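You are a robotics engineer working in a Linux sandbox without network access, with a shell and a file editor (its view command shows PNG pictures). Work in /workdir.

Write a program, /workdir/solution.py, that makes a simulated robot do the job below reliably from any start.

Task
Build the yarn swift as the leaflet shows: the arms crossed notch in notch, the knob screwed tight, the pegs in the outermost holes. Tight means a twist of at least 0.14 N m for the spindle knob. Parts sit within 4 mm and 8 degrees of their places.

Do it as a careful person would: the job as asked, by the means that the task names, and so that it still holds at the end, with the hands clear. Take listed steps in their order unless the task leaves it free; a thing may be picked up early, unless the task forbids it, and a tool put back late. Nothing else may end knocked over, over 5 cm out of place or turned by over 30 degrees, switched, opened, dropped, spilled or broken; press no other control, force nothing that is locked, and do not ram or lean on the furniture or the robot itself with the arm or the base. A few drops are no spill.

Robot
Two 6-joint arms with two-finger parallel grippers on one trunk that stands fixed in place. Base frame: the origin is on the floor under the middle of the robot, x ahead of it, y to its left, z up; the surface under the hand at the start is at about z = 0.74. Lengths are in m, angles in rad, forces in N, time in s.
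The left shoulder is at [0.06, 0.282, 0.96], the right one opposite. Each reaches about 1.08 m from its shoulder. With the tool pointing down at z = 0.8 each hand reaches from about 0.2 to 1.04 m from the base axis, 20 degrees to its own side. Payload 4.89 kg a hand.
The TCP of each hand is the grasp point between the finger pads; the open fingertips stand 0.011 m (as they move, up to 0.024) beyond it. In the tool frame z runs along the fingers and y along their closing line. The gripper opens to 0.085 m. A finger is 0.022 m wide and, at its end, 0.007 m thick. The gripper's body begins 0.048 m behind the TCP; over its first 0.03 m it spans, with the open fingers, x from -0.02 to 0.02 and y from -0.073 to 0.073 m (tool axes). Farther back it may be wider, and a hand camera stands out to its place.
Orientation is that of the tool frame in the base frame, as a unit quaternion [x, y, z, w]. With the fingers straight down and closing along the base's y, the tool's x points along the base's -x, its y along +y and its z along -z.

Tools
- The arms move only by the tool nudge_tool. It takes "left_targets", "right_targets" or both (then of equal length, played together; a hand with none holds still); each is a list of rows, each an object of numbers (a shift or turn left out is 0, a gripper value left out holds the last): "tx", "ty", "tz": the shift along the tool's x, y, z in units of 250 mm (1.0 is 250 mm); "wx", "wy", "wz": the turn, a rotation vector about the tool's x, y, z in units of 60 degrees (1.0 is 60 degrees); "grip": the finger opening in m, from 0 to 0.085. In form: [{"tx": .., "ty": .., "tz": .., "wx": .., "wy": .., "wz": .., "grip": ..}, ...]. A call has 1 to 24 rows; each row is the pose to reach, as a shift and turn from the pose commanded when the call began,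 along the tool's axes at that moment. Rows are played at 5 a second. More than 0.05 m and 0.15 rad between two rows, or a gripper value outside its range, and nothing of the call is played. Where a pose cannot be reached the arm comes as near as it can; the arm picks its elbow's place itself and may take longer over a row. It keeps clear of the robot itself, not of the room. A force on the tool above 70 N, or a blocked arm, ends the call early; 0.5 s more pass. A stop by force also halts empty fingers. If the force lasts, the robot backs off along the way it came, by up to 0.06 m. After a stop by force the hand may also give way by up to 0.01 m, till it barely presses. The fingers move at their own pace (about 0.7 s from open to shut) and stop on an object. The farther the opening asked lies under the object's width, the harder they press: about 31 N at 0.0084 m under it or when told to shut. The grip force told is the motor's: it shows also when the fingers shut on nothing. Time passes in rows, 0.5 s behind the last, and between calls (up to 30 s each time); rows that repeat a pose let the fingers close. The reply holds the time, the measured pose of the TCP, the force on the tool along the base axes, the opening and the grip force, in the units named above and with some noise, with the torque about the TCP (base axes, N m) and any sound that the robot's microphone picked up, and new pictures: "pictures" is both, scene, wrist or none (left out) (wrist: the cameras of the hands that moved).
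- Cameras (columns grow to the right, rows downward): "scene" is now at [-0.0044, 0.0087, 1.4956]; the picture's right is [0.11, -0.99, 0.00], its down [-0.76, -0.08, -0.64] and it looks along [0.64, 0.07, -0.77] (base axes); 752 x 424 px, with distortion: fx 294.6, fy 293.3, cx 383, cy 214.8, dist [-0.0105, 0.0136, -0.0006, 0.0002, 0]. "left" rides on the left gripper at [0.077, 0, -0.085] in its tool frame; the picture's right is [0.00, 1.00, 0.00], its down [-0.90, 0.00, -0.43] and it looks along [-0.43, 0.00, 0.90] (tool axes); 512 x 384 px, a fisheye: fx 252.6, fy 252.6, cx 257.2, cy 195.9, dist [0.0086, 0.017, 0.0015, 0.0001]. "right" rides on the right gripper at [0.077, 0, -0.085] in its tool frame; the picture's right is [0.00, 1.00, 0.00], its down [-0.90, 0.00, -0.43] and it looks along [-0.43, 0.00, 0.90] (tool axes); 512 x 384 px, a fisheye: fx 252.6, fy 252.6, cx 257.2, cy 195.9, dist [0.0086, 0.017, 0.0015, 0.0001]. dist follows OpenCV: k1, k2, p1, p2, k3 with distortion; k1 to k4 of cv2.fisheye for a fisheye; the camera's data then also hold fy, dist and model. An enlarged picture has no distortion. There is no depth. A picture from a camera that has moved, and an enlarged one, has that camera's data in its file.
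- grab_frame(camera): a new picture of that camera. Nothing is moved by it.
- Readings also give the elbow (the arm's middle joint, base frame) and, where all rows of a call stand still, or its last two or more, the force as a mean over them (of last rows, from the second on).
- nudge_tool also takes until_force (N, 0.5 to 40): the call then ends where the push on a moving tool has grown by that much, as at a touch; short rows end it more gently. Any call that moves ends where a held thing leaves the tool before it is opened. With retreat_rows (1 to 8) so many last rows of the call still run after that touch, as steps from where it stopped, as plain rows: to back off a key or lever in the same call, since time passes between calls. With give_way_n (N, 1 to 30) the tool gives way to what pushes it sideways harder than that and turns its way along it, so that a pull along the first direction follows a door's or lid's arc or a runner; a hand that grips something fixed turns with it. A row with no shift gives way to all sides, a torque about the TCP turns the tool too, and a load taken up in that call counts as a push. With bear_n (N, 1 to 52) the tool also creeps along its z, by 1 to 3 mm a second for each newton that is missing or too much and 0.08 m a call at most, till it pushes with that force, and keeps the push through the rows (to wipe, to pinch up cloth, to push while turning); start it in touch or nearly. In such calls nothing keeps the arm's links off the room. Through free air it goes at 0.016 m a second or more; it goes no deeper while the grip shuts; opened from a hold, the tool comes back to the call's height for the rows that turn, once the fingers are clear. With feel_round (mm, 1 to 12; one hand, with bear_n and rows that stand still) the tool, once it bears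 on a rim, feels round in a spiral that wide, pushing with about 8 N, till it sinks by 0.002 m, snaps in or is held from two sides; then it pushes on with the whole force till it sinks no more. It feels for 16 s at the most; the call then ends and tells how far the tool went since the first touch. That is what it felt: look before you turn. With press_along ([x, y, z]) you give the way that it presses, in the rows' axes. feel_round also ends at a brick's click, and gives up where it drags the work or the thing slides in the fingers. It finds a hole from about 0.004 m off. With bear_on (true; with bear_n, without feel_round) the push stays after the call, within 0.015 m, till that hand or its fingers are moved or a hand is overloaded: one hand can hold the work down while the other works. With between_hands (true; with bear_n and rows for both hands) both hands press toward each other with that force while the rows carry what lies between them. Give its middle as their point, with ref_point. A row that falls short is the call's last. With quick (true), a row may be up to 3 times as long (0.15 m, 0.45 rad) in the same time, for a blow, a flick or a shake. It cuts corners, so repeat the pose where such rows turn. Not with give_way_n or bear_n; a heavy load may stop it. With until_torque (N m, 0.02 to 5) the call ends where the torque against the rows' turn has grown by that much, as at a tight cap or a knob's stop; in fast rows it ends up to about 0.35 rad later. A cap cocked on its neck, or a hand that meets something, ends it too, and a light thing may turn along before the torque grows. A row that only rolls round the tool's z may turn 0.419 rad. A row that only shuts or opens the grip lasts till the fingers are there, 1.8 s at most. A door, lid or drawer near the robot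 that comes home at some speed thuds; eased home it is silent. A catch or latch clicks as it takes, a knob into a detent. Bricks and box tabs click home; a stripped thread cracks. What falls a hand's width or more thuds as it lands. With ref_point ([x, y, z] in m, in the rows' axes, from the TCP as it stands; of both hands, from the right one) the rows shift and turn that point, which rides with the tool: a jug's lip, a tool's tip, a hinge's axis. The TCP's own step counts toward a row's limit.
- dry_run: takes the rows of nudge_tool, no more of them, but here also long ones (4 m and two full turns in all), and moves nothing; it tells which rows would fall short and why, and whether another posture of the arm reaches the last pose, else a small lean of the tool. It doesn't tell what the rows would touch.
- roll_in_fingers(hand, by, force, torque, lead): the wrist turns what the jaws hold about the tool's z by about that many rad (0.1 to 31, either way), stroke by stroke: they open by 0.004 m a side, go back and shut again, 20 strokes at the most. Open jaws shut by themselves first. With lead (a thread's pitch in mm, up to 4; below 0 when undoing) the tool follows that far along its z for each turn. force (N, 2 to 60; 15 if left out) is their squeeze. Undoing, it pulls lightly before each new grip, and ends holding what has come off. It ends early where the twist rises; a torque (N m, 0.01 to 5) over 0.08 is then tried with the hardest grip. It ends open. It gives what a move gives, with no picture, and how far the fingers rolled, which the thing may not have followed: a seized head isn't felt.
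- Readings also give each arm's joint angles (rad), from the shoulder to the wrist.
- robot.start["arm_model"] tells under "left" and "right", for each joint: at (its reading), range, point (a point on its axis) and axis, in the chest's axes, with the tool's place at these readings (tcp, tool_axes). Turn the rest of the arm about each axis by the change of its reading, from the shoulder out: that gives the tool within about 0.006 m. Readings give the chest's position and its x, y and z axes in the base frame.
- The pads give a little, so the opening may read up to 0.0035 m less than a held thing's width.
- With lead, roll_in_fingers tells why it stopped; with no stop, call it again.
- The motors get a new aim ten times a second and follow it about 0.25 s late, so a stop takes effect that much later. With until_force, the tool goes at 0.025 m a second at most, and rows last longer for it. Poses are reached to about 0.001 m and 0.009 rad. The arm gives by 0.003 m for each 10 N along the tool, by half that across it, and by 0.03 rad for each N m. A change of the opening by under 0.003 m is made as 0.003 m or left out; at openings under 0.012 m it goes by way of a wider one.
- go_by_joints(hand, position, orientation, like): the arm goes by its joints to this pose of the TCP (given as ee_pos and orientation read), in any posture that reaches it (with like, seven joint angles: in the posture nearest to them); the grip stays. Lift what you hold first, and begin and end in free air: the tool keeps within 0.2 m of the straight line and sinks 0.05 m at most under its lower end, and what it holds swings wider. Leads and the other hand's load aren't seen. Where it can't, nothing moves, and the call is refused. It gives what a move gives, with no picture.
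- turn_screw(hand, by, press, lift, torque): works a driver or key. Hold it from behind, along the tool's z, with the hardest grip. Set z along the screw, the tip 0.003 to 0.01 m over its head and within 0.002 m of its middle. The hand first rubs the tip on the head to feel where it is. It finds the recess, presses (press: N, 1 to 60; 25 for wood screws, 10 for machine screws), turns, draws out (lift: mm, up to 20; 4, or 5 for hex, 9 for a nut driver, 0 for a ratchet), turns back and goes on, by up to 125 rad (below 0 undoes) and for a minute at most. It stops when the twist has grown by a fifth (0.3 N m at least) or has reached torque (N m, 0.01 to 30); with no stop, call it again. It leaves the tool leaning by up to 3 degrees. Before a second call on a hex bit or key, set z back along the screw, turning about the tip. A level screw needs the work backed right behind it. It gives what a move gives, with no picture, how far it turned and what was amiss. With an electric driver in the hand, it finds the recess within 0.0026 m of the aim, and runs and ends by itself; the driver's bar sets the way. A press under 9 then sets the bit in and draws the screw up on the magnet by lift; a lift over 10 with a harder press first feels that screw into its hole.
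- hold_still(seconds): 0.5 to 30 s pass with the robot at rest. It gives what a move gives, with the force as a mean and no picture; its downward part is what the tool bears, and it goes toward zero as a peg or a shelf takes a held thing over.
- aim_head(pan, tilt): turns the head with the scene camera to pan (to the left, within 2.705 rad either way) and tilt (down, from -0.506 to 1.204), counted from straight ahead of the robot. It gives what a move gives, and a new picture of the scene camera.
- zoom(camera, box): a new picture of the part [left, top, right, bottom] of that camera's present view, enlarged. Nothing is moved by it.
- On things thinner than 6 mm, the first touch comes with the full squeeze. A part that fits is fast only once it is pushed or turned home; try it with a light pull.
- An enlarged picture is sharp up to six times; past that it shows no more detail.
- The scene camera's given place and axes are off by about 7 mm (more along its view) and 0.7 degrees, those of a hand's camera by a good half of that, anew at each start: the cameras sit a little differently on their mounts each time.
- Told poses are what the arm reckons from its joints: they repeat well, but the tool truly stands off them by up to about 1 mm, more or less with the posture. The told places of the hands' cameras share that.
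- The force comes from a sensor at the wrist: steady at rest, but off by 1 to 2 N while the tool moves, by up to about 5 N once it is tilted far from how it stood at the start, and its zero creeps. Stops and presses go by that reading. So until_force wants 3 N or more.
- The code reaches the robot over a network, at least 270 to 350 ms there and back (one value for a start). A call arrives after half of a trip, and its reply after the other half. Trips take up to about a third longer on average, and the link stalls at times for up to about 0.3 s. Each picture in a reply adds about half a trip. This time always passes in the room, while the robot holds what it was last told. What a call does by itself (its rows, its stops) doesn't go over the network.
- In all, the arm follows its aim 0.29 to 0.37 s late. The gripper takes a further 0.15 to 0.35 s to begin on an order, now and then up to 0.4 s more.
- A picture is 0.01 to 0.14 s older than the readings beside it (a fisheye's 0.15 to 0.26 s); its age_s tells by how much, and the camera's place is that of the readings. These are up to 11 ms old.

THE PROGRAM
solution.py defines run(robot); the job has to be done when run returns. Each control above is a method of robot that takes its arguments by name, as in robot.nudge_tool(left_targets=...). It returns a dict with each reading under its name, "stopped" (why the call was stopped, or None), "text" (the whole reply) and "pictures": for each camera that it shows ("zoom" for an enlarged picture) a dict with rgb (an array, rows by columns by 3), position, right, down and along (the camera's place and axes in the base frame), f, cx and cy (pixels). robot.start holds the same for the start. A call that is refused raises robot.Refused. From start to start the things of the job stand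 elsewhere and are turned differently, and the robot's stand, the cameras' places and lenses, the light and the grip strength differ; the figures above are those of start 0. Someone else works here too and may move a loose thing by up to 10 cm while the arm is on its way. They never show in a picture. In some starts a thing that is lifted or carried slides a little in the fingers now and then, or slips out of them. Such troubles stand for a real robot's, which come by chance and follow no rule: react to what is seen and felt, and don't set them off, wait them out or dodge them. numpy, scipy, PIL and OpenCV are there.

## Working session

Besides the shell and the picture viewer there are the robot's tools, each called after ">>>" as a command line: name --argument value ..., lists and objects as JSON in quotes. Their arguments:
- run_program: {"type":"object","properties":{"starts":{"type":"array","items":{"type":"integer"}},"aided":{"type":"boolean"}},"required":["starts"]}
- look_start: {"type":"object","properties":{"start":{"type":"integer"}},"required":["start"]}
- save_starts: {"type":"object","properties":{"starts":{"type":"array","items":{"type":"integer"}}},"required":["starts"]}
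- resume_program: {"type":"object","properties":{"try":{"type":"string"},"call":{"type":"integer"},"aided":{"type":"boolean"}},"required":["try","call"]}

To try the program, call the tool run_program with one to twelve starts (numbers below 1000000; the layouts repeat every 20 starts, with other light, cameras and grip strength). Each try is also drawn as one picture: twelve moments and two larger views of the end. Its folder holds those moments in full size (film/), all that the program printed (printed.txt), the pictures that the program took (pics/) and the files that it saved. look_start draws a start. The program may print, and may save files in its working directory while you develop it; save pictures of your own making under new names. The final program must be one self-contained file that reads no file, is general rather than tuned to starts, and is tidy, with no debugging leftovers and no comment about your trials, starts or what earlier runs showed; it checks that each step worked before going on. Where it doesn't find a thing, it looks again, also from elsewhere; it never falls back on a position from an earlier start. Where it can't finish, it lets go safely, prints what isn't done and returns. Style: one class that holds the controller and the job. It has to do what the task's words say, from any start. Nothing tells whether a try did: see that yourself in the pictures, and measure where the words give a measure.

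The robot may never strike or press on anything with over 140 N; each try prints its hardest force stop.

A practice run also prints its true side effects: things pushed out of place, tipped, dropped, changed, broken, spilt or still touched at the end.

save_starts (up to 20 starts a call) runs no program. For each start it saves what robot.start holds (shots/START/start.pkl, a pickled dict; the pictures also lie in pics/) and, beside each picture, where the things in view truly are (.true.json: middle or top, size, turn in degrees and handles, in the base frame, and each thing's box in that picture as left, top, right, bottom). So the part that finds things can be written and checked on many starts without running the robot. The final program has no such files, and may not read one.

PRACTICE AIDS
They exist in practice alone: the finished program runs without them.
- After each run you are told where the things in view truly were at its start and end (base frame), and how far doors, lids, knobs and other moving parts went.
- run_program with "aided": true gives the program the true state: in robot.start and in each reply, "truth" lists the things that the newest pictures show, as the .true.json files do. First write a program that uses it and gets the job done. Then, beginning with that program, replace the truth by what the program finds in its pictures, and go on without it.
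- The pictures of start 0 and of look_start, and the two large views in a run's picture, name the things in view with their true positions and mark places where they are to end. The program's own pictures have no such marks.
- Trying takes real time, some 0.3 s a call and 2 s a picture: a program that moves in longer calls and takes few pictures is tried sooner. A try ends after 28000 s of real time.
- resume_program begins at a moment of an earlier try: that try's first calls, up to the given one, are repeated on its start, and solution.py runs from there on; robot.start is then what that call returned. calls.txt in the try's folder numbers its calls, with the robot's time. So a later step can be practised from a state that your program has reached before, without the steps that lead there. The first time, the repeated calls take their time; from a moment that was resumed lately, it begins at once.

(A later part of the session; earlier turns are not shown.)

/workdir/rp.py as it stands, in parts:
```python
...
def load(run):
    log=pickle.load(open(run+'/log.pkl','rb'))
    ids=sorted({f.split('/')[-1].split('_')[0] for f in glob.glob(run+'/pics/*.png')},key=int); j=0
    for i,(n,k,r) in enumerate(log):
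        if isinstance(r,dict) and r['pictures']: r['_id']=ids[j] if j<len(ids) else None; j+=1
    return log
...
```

>>> run_program --starts '[2,7,15,8]'

```text
start 2: the program ran to its end; ended at 93 s after 42 calls; force stops 0; side effects: none; picture: runs/008_start2/film.png
truly, at the start (base frame, m): swift foot middle [0.61, 0.088, 0.797], turned -90.0 degrees; spindle column middle [0.462, 0.407, 0.767], turned -90.0 degrees; thrust ring middle [0.463, 0.507, 0.749], turned -90.0 degrees; nylon collar middle [0.431, -0.214, 0.749], turned 21.0 degrees; swift arm middle [0.418, 0.088, 0.762], turned -94.0 degrees; swift arm middle [0.468, 0.085, 0.762], turned -94.0 degrees; swift peg middle [0.553, 0.502, 0.791], turned -90.0 degrees; yarn roller middle [0.633, 0.501, 0.772], turned -90.0 degrees; swift peg middle [0.552, 0.412, 0.791], turned -90.0 degrees; yarn roller middle [0.632, 0.411, 0.772], turned -90.0 degrees; swift peg middle [0.55, -0.197, 0.791], turned -90.0 degrees; yarn roller middle [0.503, -0.243, 0.772], turned 168.0 degrees; swift peg middle [0.55, -0.287, 0.791], turned -90.0 degrees; yarn roller middle [0.525, -0.342, 0.772], turned -64.0 degrees; spindle knob middle [0.432, -0.271, 0.757], turned -179.0 degrees; spindle parts tray middle [0.553, 0.457, 0.751], turned -90.0 degrees
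truly, at the end (base frame, m): swift foot middle [0.61, 0.088, 0.797], turned -90.0 degrees; spindle column middle [0.462, 0.407, 0.767], turned -90.0 degrees; thrust ring middle [0.463, 0.507, 0.749], turned -90.0 degrees; nylon collar middle [0.431, -0.214, 0.749], turned 21.0 degrees; swift arm middle [0.418, 0.088, 0.762], turned -94.0 degrees; swift arm middle [0.468, 0.085, 0.762], turned -94.0 degrees; swift peg middle [0.553, 0.502, 0.791], turned -90.0 degrees; yarn roller middle [0.633, 0.501, 0.772], turned -90.0 degrees; swift peg middle [0.552, 0.412, 0.791], turned -90.0 degrees; yarn roller middle [0.632, 0.411, 0.772], turned -90.0 degrees; swift peg middle [0.55, -0.197, 0.791], turned -90.0 degrees; yarn roller middle [0.503, -0.243, 0.772], turned 168.0 degrees; swift peg middle [0.55, -0.287, 0.791], turned -90.0 degrees; yarn roller middle [0.525, -0.342, 0.772], turned -64.0 degrees; spindle knob middle [0.432, -0.271, 0.757], turned -179.0 degrees; swift arm tray middle [0.443, 0.086, 0.746], turned -94.0 degrees
8  739.55] [0.28 0.22 0.08 0.24 0.24 0.15 0.19]
#34   seen column <[461.83 406.71 744.11] ax [0. 0.] h -0.0 s 0.92>
#34   seen ring <[462.27 506.9  745.1 ] ax [-0. -0.] h 0.0 s 0.83> <[458.23 400.91 744.36] ax [0. 0.] h -0.0 s 0.49>
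#34   seen collar
#34   seen knob <[651.19 508.66 744.94] ax [ 0. -0.] h -0.0 s 0.50> <[650.66 407.26 745.25] ax [ 0. -0.] h 0.0 s 0.48> <[627.79 414.23 744.92] ax [-0. -0.] h 0.0 s 0.36>
#34   seen peg <[552.73 411.06 744.51] ax [-0.  0.] h -0.0 s 0.72> <[553.02 501.93 744.87] ax [-0.  0.] h 0.0 s 0.72> <[544.88 510.65 744.94] ax [-0.  0.] h 0.0 s 0.38> <[457.4  420.18 745.07] ax [0. 0.] h 0.0 s 0.37>
#34   seen roller <[632.   410.96 745.37] ax [0. 0.] h -0.0 s 0.69> <[632.57 501.12 744.98] ax [-0.  0.] h -0.0 s 0.69>
#37   seen column <[ 505.51 -238.05  745.26] ax [0. 0.] h -0.0 s 0.38>
#37   seen ring
#37   seen collar <[ 431.11 -214.45  747.26] ax [0. 0.] h 0.0 s 0.73>
#37   seen knob <[ 431.89 -271.21  745.05] ax [ 0. -0.] h 0.0 s 0.78> <[ 529.4  -352.58  746.49] ax [-0. -0.] h 0.0 s 0.63> <[ 504.13 -240.67  750.06] ax [0. 0.] h -0.0 s 0.60>
#37   seen peg <[ 550.34 -196.48  744.85] ax [ 0. -0.] h 0.0 s 0.75> <[ 550.39 -287.42  744.61] ax [-0.  0.] h -0.0 s 0.74> <[ 502.42 -244.25  744.89] ax [-0. -0.] h 0.0 s 0.48>
#37   seen roller <[ 502.83 -243.2   746.18] ax [-0. -0.] h -0.0 s 0.77> <[ 525.03 -341.79  746.16] ax [ 0. -0.] h 0.0 s 0.74> <[ 438.99 -270.31  743.35] ax [ 0. -0.] h -0.0 s 0.40>
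#39   seen column
#39   seen ring
#39   seen collar <[473.31  83.9  745.45] ax [0. 0.] h -0.0 s 0.53> <[419.28  87.62 745.46] ax [-0.  0.] h 0.0 s 0.44> <[413.55 -23.71 745.42] ax [-0.  0.] h 0.0 s 0.35>
#39   seen knob
#39   seen peg
#39   seen roller
#41 arm <[418.04  87.39 752.83] ax [ 0. -0.] h 86.4 s 0.72> <[417.93  87.26 753.26] ax [ 0. -0.] h 86.4 s 0.61>
#42 arm <[468.23  84.42 752.17] ax [ 0. -0.] h -93.6 s 0.70> <[468.22  84.53 752.26] ax [ 0. -0.] h -93.6 s 0.91>
#42 stock [] 
  upper arm [468.22  84.53 752.26] 0.91 
  lower arm [418.04  87.39 752.83] 0.72 
  knob [ 431.89 -271.21  745.05] 0.78 
  roller [ 502.83 -243.2   746.18] 0.77 
  peg [ 550.34 -196.48  744.85] 0.75 
  peg [ 550.39 -287.42  744.61] 0.74 
  roller [ 525.03 -341.79  746.16] 0.74 
  collar [ 431.11 -214.45  747.26] 0.73 
  column [461.83 406.71 744.11] 0.92 
  ring [462.27 506.9  745.1 ] 0.83 
  peg [552.73 411.06 744.51] 0.72 
  peg [553.02 501.93 744.87] 0.72 
  roller [632.   410.96 745.37] 0.69 
  roller [632.57 501.12 744.98] 0.69
real 91 cpu 13

start 7: the program ran to its end; ended at 92 s after 41 calls; force stops 0; side effects: none; picture: runs/008_start7/film.png
truly, at the start (base frame, m): swift foot middle [0.61, -0.112, 0.797], turned -90.0 degrees; spindle column middle [0.459, 0.181, 0.767], turned -87.0 degrees; thrust ring middle [0.453, 0.281, 0.749], turned -87.0 degrees; nylon collar middle [0.505, -0.516, 0.749], turned 70.0 degrees; swift arm middle [0.42, -0.111, 0.762], turned -92.0 degrees; swift arm middle [0.47, -0.112, 0.762], turned -92.0 degrees; swift peg middle [0.543, 0.281, 0.791], turned -87.0 degrees; yarn roller middle [0.623, 0.286, 0.772], turned -87.0 degrees; swift peg middle [0.548, 0.191, 0.791], turned -87.0 degrees; yarn roller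 middle [0.628, 0.196, 0.772], turned -87.0 degrees; swift peg middle [0.543, -0.409, 0.791], turned -87.0 degrees; yarn roller middle [0.465, -0.438, 0.772], turned -106.0 degrees; swift peg middle [0.547, -0.499, 0.791], turned -87.0 degrees; yarn roller middle [0.44, -0.385, 0.772], turned 13.0 degrees; spindle knob middle [0.452, -0.553, 0.757], turned 107.0 degrees; swift peg tray middle [0.545, -0.454, 0.751], turned -87.0 degrees
truly, at the end (base frame, m): swift foot middle [0.61, -0.112, 0.797], turned -90.0 degrees; spindle column middle [0.459, 0.181, 0.767], turned -87.0 degrees; thrust ring middle [0.453, 0.281, 0.749], turned -87.0 degrees; nylon collar middle [0.505, -0.516, 0.749], turned 70.0 degrees; swift arm middle [0.42, -0.111, 0.762], turned -92.0 degrees; swift arm middle [0.47, -0.112, 0.762], turned -92.0 degrees; swift peg middle [0.543, 0.281, 0.791], turned -87.0 degrees; yarn roller middle [0.623, 0.286, 0.772], turned -87.0 degrees; swift peg middle [0.548, 0.191, 0.791], turned -87.0 degrees; yarn roller middle [0.628, 0.196, 0.772], turned -87.0 degrees; swift peg middle [0.543, -0.409, 0.791], turned -87.0 degrees; yarn roller middle [0.465, -0.438, 0.772], turned -106.0 degrees; swift peg middle [0.547, -0.499, 0.791], turned -87.0 degrees; yarn roller middle [0.44, -0.385, 0.772], turned 13.0 degrees; spindle knob middle [0.452, -0.553, 0.757], turned 107.0 degrees; swift arm tray middle [0.445, -0.112, 0.746], turned -92.0 degrees
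#1 spot <[618.3  -95.78 740.14] ax [-0. -0.] h 0.0 s 0.60>
#16 mount [  -2.68   -1.82   -1.81    1.93    3.89    6.02  609.68 -111.68  739.74] [0.36 0.08 0.16 0.18 0.34 0.25 0.07]
#31 mount [   1.95   -2.28   -5.02    6.47    0.1     2.13  609.88 -111.53  739.81] [0.31 0.25 0.26 0.18 0.29 0.15 0.19]
#33   seen column <[457.96 181.2  743.94] ax [0. 0.] h 0.0 s 0.90> <[457.26 274.8  745.4 ] ax [0. 0.] h 0.0 s 0.39>
#33   seen ring <[452.18 281.16 744.43] ax [ 0. -0.] h -0.0 s 0.88>
#33   seen collar
#33   seen knob <[645.18 190.61 745.16] ax [ 0. -0.] h 0.0 s 0.55> <[639.4  291.87 744.98] ax [0. 0.] h -0.0 s 0.51>
#33   seen peg <[543.01 281.44 744.13] ax [-0.  0.] h 0.0 s 0.66> <[548.22 190.94 743.87] ax [0. 0.] h -0.0 s 0.63>
#33   seen roller <[627.09 195.86 745.35] ax [-0.  0.] h -0.0 s 0.67> <[622.07 285.53 745.09] ax [-0. -0.] h -0.0 s 0.63>
#36   seen column
#36   seen ring
#36   seen collar <[ 504.96 -516.07  746.09] ax [-0.  0.] h 0.0 s 0.84>
#36   seen knob <[ 451.93 -552.67  745.89] ax [0. 0.] h 0.0 s 0.76> <[ 432.26 -373.17  745.89] ax [ 0. -0.] h 0.0 s 0.64> <[ 461.62 -434.51  747.58] ax [-0.  0.] h -0.0 s 0.63>
#36   seen peg <[ 543.13 -408.64  744.47] ax [ 0. -0.] h -0.0 s 0.70> <[ 547.79 -499.26  743.7 ] ax [-0.  0.] h -0.0 s 0.61>
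#36   seen roller <[ 439.27 -383.62  743.78] ax [0. 0.] h 0.0 s 0.75> <[ 465.08 -437.74  744.25] ax [0. 0.] h -0.0 s 0.72>
#38   seen column
#38   seen ring
#38   seen collar <[ 421.4  -111.22  744.86] ax [-0.  0.] h 0.0 s 0.49> <[ 475.6  -112.73  745.03] ax [-0.  0.] h -0.0 s 0.46>
#38   seen knob
#38   seen peg
#38   seen roller
#40 arm <[ 420.1  -111.19  752.69] ax [0. 0.] h -91.7 s 0.79> <[ 419.94 -111.42  753.43] ax [ 0. -0.] h -91.7 s 0.62>
#41 arm <[ 469.94 -112.23  753.18] ax [-0. -0.] h 88.3 s 0.68> <[ 470.2  -112.34  752.32] ax [-0. -0.] h 88.3 s 0.90>
#41 stock [] 
  upper arm [ 470.2  -112.34  752.32] 0.90 
  lower arm [ 420.1  -111.19  752.69] 0.79 
  collar [ 504.96 -516.07  746.09] 0.84 
  knob [ 451.93 -552.67  745.89] 0.76 
  roller [ 439.27 -383.62  743.78] 0.75 
  roller [ 465.08 -437.74  744.25] 0.72 
  peg [ 543.13 -408.64  744.47] 0.70 
  peg [ 547.79 -499.26  743.7 ] 0.61 
  column [457.96 181.2  743.94] 0.90 
  ring [452.18 281.16 744.43] 0.88 
  roller [627.09 195.86 745.35] 0.67 
  peg [543.01 281.44 744.13] 0.66 
  peg [548.22 190.94 743.87] 0.63 
  roller [622.07 285.53 745.09] 0.63
real 94 cpu 13

start 15: the program ran to its end; ended at 140 s after 59 calls; force stops 0; side effects: none; picture: runs/008_start15/film.png
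truly, at the start (base frame, m): swift foot middle [0.56, -0.012, 0.797], turned -90.0 degrees; spindle column middle [0.404, 0.268, 0.767], turned -90.0 degrees; thrust ring middle [0.404, 0.368, 0.749], turned -90.0 degrees; nylon collar middle [0.41, -0.253, 0.749], turned -74.0 degrees; swift arm middle [0.369, -0.012, 0.762], turned -92.0 degrees; swift arm middle [0.419, -0.013, 0.762], turned -92.0 degrees; swift peg middle [0.494, 0.363, 0.791], turned -90.0 degrees; yarn roller middle [0.574, 0.364, 0.772], turned -90.0 degrees; swift peg middle [0.494, 0.273, 0.791], turned -90.0 degrees; yarn roller middle [0.574, 0.274, 0.772], turned -90.0 degrees; swift peg middle [0.5, -0.297, 0.791], turned -90.0 degrees; yarn roller middle [0.525, -0.204, 0.767], turned 115.0 degrees; swift peg middle [0.5, -0.387, 0.791], turned -90.0 degrees; yarn roller middle [0.619, -0.363, 0.772], turned -70.0 degrees; spindle knob middle [0.382, -0.423, 0.757], turned 170.0 degrees; spindle parts tray middle [0.494, 0.318, 0.751], turned -90.0 degrees
truly, at the end (base frame, m): swift foot middle [0.56, -0.012, 0.797], turned -90.0 degrees; spindle column middle [0.404, 0.268, 0.767], turned -90.0 degrees; thrust ring middle [0.404, 0.368, 0.749], turned -90.0 degrees; nylon collar middle [0.41, -0.253, 0.749], turned -74.0 degrees; swift arm middle [0.369, -0.012, 0.762], turned -92.0 degrees; swift arm middle [0.419, -0.013, 0.762], turned -92.0 degrees; swift peg middle [0.494, 0.363, 0.791], turned -90.0 degrees; yarn roller middle [0.574, 0.364, 0.772], turned -90.0 degrees; swift peg middle [0.494, 0.273, 0.791], turned -90.0 degrees; yarn roller middle [0.574, 0.274, 0.772], turned -90.0 degrees; swift peg middle [0.5, -0.297, 0.791], turned -90.0 degrees; yarn roller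 middle [0.525, -0.204, 0.767], turned 115.0 degrees; swift peg middle [0.5, -0.387, 0.791], turned -90.0 degrees; yarn roller middle [0.619, -0.363, 0.772], turned -70.0 degrees; spindle knob middle [0.382, -0.423, 0.757], turned 170.0 degrees; spindle parts tray middle [0.494, 0.318, 0.751], turned -90.0 degrees
 <[405.12 267.95 744.22] ax [-0.  0.] h -0.0 s 0.89>
#48   seen ring <[415.89 273.68 744.47] ax [ 0. -0.] h 0.0 s 0.38>
#48   seen collar
#48   seen knob <[411.56 277.47 744.72] ax [-0.  0.] h 0.0 s 0.37>
#48   seen peg <[496.49 273.61 744.68] ax [ 0. -0.] h -0.0 s 0.63> <[394.13 257.05 744.89] ax [-0.  0.] h -0.0 s 0.38> <[355.1  207.61 744.85] ax [ 0. -0.] h -0.0 s 0.36>
#48   seen roller
#50   seen column
#50   seen ring <[404.49 368.23 744.18] ax [ 0. -0.] h 0.0 s 0.74>
#50   seen collar
#50   seen knob
#50   seen peg <[496.35 363.39 744.17] ax [0. 0.] h -0.0 s 0.54>
#50   seen roller
#52   seen column
#52   seen ring
#52   seen collar
#52   seen knob <[579.37 350.28 745.77] ax [-0. -0.] h 0.0 s 0.56> <[489.55 419.43 744.22] ax [-0. -0.] h 0.0 s 0.38>
#52   seen peg <[494.38 362.8  744.35] ax [-0. -0.] h 0.0 s 0.71> <[501.65 348.22 744.83] ax [ 0. -0.] h -0.0 s 0.37>
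#52   seen roller <[574.73 364.27 744.77] ax [-0. -0.] h -0.0 s 0.74>
#54   seen column
#54   seen ring
#54   seen collar
#54   seen knob <[579.35 279.46 748.1 ] ax [-0.  0.] h -0.0 s 0.71>
#54   seen peg <[493.88 364.74 744.2 ] ax [0. 0.] h -0.0 s 0.83> <[494.37 273.71 744.59] ax [-0. -0.] h 0.0 s 0.76>
#54   seen roller <[574.67 273.62 745.57] ax [-0. -0.] h -0.0 s 0.83> <[574.35 363.98 744.64] ax [-0. -0.] h -0.0 s 0.73> <[492.34 369.34 744.14] ax [-0. -0.] h -0.0 s 0.39>
#56   seen column
#56   seen ring
#56   seen collar
#56   seen knob
#56   seen peg
#56   seen roller
#59   seen column
#59   seen ring
#59   seen collar
#59   seen knob <[ 523.5  -198.54  744.49] ax [ 0. -0.] h 0.0 s 0.72> <[ 629.76 -377.02  745.2 ] ax [ 0. -0.] h 0.0 s 0.62>
#59   seen peg <[ 500.28 -388.04  743.79] ax [ 0. -0.] h 0.0 s 0.79> <[ 500.12 -297.24  745.32] ax [-0. -0.] h -0.0 s 0.65>
#59   seen roller <[ 525.5  -204.44  742.17] ax [ 0. -0.] h 0.0 s 0.77> <[ 619.58 -362.42  744.66] ax [-0. -0.] h -0.0 s 0.73>
#59 stock [] 
  peg [ 500.28 -388.04  743.79] 0.79 
  roller [ 525.5  -204.44  742.17] 0.77 
  roller [ 619.58 -362.42  744.66] 0.73 
  peg [ 500.12 -297.24  745.32] 0.65 
  knob [ 629.76 -377.02  745.2 ] 0.62 
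  roller [574.67 273.62 745.57] 0.83 
  peg [493.88 364.74 744.2 ] 0.83 
  peg [494.37 273.71 744.59] 0.76 
  roller [574.35 363.98 744.64] 0.73 
  ring [404.49 368.23 744.18] 0.74 
  column [405.12 267.95 744.22] 0.89 
  knob [ 382.1  -422.9   743.71] 0.77 
  collar [ 409.79 -252.48  745.93] 0.75 
  upper arm [419.22 -12.85 751.65] 0.92 
  lower arm [368.89 -11.53 751.73] 0.76
real 145 cpu 28

start 8: the program crashed; ended at 25 s after 13 calls; force stops 0; side effects: none; picture: runs/008_start8/film.png
truly, at the start (base frame, m): swift foot middle [0.76, 0.038, 0.797], turned -90.0 degrees; spindle column middle [0.643, 0.333, 0.767], turned -86.0 degrees; thrust ring middle [0.637, 0.432, 0.749], turned -86.0 degrees; nylon collar middle [0.626, -0.196, 0.749], turned -177.0 degrees; swift arm middle [0.557, 0.035, 0.762], turned -88.0 degrees; swift arm middle [0.607, 0.037, 0.762], turned -88.0 degrees; swift peg middle [0.727, 0.433, 0.791], turned -86.0 degrees; yarn roller middle [0.807, 0.439, 0.772], turned -86.0 degrees; swift peg middle [0.733, 0.344, 0.791], turned -86.0 degrees; yarn roller middle [0.813, 0.349, 0.772], turned -86.0 degrees; swift peg middle [0.7, -0.247, 0.791], turned -90.0 degrees; yarn roller middle [0.799, -0.291, 0.772], turned 6.0 degrees; swift peg middle [0.7, -0.337, 0.791], turned -90.0 degrees; yarn roller middle [0.669, -0.294, 0.772], turned -23.0 degrees; spindle knob middle [0.604, -0.323, 0.757], turned -25.0 degrees; swift peg tray middle [0.7, -0.292, 0.751], turned -90.0 degrees
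truly, at the end (base frame, m): swift foot middle [0.76, 0.038, 0.797], turned -90.0 degrees; spindle column middle [0.643, 0.333, 0.767], turned -86.0 degrees; thrust ring middle [0.637, 0.432, 0.749], turned -86.0 degrees; nylon collar middle [0.626, -0.196, 0.749], turned -177.0 degrees; swift arm middle [0.557, 0.035, 0.762], turned -88.0 degrees; swift arm middle [0.607, 0.037, 0.762], turned -88.0 degrees; swift peg middle [0.727, 0.433, 0.791], turned -86.0 degrees; yarn roller middle [0.807, 0.439, 0.772], turned -86.0 degrees; swift peg middle [0.733, 0.344, 0.791], turned -86.0 degrees; yarn roller middle [0.813, 0.349, 0.772], turned -86.0 degrees; swift peg middle [0.7, -0.247, 0.791], turned -90.0 degrees; yarn roller middle [0.799, -0.291, 0.772], turned 6.0 degrees; swift peg middle [0.7, -0.337, 0.791], turned -90.0 degrees; yarn roller middle [0.669, -0.294, 0.772], turned -23.0 degrees; spindle knob middle [0.604, -0.323, 0.757], turned -25.0 degrees; yarn swift leaflet middle [1.031, 0.029, 0.873], turned -91.0 degrees
#1 spot <[780.21  51.15 740.18] ax [-0.  0.] h -0.0 s 0.66>
#5 TEXT nudge_tool right hand out of reach, approached as far as the arm can: row 3 (row 3: joint 3 at its end (1 is at the shoulder); short by 0.005 m and 0.07 rad)
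#5 resync [  -0.08   15.19   -4.18    0.   -217.78    0.  ] [792.3  36.6 905.6]
Looking again: the right arm fell short of a pose
#6 spot <[780.25  51.14 740.18] ax [-0.  0.] h -0.0 s 0.62>
#9 TEXT nudge_tool right hand out of reach, approached as far as the arm can: row 3 (row 3: joint 3 at its end (1 is at the shoulder); short by 0.004 m and 0.07 rad)
#9 resync [   0.76   13.98   -2.96   -5.89 -207.63   -1.19] [791.   35.3 905.1]
Looking again: the right arm fell short of a pose
#10 spot <[780.26  51.08 740.18] ax [-0.  0.] h -0.0 s 0.64>
#13 TEXT nudge_tool right hand out of reach, approached as far as the arm can: row 3 (row 3: joint 3 at its end (1 is at the shoulder); short by 0.005 m and 0.07 rad)
#13 resync [  -0.13   15.97   -4.07   -1.57 -217.77   -2.36] [792.3  37.1 905.5]
real 27 cpu 6
Traceback (most recent call last):
  File "solution.py", line 1007, in run
    b.prepare()
    ~~~~~~~~~^^
  File "solution.py", line 927, in prepare
    self.get_bearings()
    ~~~~~~~~~~~~~~~~~^^
  File "solution.py", line 605, in get_bearings
    self.foot = self.calibrate("right")
                ~~~~~~~~~~~~~~^^^^^^^^^
  File "solution.py", line 572, in calibrate
    self.travel(hand, frame(foot + marks[1] - rotation @ [0.015, aside, 0.055], rotation), WIDE_OPEN)
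    ~~~~~~~~~~~^^^^^^^^^^^^^^^^^^^^^^^^^^^^^^^^^^^^^^^^^^^^^^^^^^^^^^^^^^^^^^^^^^^^^^^^^^^^^^^^^^^^^^
  File "solution.py", line 494, in travel
    self.move(hand, over, grip)
    ~~~~~~~~~^^^^^^^^^^^^^^^^^^
  File "solution.py", line 478, in move
    raise RuntimeError("the %s arm fell short of a pose" % hand)
RuntimeError: the right arm fell short of a pose
```

```bash
cd /workdir; cat > kin.py <<'E'
import pickle
from ctl import *
np.set_printoptions(precision=3,suppress=True,linewidth=170)
st=pickle.load(open('shots/8/start.pkl','rb'))
M=st['arm_model']
if __name__=='__main__':
    for k,v in M['right'].items(): print(k,v)
    print(st['right_joint angles'],st['chest position'],st['chest axes'])
    for k in range(20):
        s=pickle.load(open(f'shots/{k}/start.pkl','rb')); print(k,s['chest position'],end='; ')
E
python3 kin.py; grep -n "#3[0-9] \|#4[0-4] " runs/008_start15/printed.txt | grep "seen.*<" | cut -c1-260
```

```text
at [0.05463, 0.16581, 0.0, 1.43745, 1.60239, 1.57062, 0.0548]
range [[-2.96706, 2.96706], [-1.65806, 1.95477], [0.0, 0.0], [0.03491, 2.86234], [-1.15192, 4.76475], [-2.96706, 2.96706], [-3.05433, 3.05433]]
point [[0.06, -0.42, 0.0], [0.0525, -0.2822, 0.0], [0.0525, -0.2822, 0.0], [0.1296, -0.4092, 0.4192], [0.5208, -0.3878, 0.4065], [0.5139, -0.261, 0.4065], [0.6137, -0.2556, 0.3064]]
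axis [[0.0, 0.0, 1.0], [-0.0545, 0.9985, 0.0], [0.0, 0.0, 0.0], [-0.0545, 0.9985, 0.0], [0.0545, -0.9985, 0.0], [-0.9985, -0.0545, 0.0008], [-0.0008, 0.0002, -1.0]]
slides [False, False, False, False, False, False, False]
tcp [0.6136, -0.2555, 0.1644]
tool_axes [[-1.0, 0.0003, 0.0008], [0.0003, 1.0, 0.0002], [-0.0008, 0.0002, -1.0]]
[0.054, 0.166, 0.0, 1.438, 1.602, 1.571, 0.054] [0.0001, -0.0001, 0.9602] [[1.0, 0.0, 0.0], [0.0, 1.0, 0.0], [0.0, 0.0, 1.0]]
0 [0.0001, 0.0002, 0.9602]; 1 [-0.0, 0.0, 0.96]; 2 [-0.0, 0.0001, 0.9601]; 3 [-0.0001, -0.0001, 0.9601]; 4 [0.0, 0.0001, 0.96]; 5 [0.0001, -0.0001, 0.9601]; 6 [0.0001, 0.0, 0.96]; 7 [0.0001, -0.0, 0.9599]; 8 [0.0001, -0.0001, 0.9602]; 9 [-0.0, -0.0, 0.96]; 10 [-0.0001, 0.0, 0.9599]; 11 [-0.0, -0.0001, 0.9598]; 12 [0.0001, -0.0, 0.9601]; 13 [-0.0001, -0.0, 0.9599]; 14 [0.0, -0.0, 0.9599]; 15 [-0.0001, -0.0001, 0.9599]; 16 [0.0001, 0.0001, 0.9599]; 17 [0.0, 0.0003, 0.9599]; 18 [-0.0, -0.0001, 0.96]; 19 [0.0001, 0.0, 0.9601]; 4:#33   seen column <[405.09 267.88 744.02] ax [ 0. -0.] h 0.0 s 0.93> <[409.69 363.77 745.75] ax [-0.  0.] h 0.0 s 0.47>
5:#33   seen ring <[404.42 368.26 744.28] ax [ 0. -0.] h 0.0 s 0.91>
7:#33   seen knob <[592.17 367.2  745.01] ax [ 0. -0.] h -0.0 s 0.50> <[592.35 265.61 745.16] ax [ 0. -0.] h 0.0 s 0.49>
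8:#33   seen peg <[495.74 272.87 744.16] ax [ 0. -0.] h -0.0 s 0.67> <[495.13 363.68 744.54] ax [-0.  0.] h -0.0 s 0.66>
9:#33   seen roller <[574.73 363.99 744.75] ax [ 0. -0.] h -0.0 s 0.70> <[575.12 273.95 744.92] ax [ 0. -0.] h -0.0 s 0.70>
12:#36   seen collar <[ 409.75 -253.23  745.77] ax [ 0. -0.] h -0.0 s 0.81>
13:#36   seen knob <[ 382.34 -423.35  744.43] ax [0. 0.] h -0.0 s 0.83>
14:#36   seen peg <[ 500.35 -296.34  744.83] ax [ 0. -0.] h -0.0 s 0.75> <[ 500.73 -387.13  744.42] ax [-0. -0.] h -0.0 s 0.73>
15:#36   seen roller <[ 619.24 -362.39  744.79] ax [-0. -0.] h -0.0 s 0.72>
18:#38   seen collar <[424.33 -13.71 744.9 ] ax [0. 0.] h -0.0 s 0.60> <[370.08 -11.62 744.85] ax [-0.  0.] h 0.0 s 0.37> <[ 368.56 -123.12  744.91] ax [-0. -0.] h 0.0 s 0.36> <[427.49  98.08 744.98] ax [-0.  0.] h -0.0 s 0.35>
20:#38   seen peg <[ 341.28 -149.59  744.91] ax [-0. -0.] h 0.0 s 0.36> <[336.03 116.8  744.88] ax [-0.  0.] h 0.0 s 0.36>
24:#43   seen column <[ 404.61 -243.61  745.37] ax [ 0. -0.] h 0.0 s 0.37>
26:#43   seen collar <[ 409.79 -252.48  745.93] ax [-0.  0.] h -0.0 s 0.75>
27:#43   seen knob <[ 407.12 -246.76  746.04] ax [ 0. -0.] h 0.0 s 0.37> <[ 515.22 -206.46  744.35] ax [0. 0.] h -0.0 s 0.35>
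28:#43   seen peg <[ 502.11 -296.51  743.99] ax [0. 0.] h -0.0 s 0.70> <[ 508.85 -201.63  744.62] ax [-0. -0.] h -0.0 s 0.44> <[ 405.76 -213.42  745.08] ax [-0.  0.] h -0.0 s 0.36>
29:#43   seen roller <[ 519.69 -204.34  744.36] ax [0. 0.] h -0.0 s 0.41>
```

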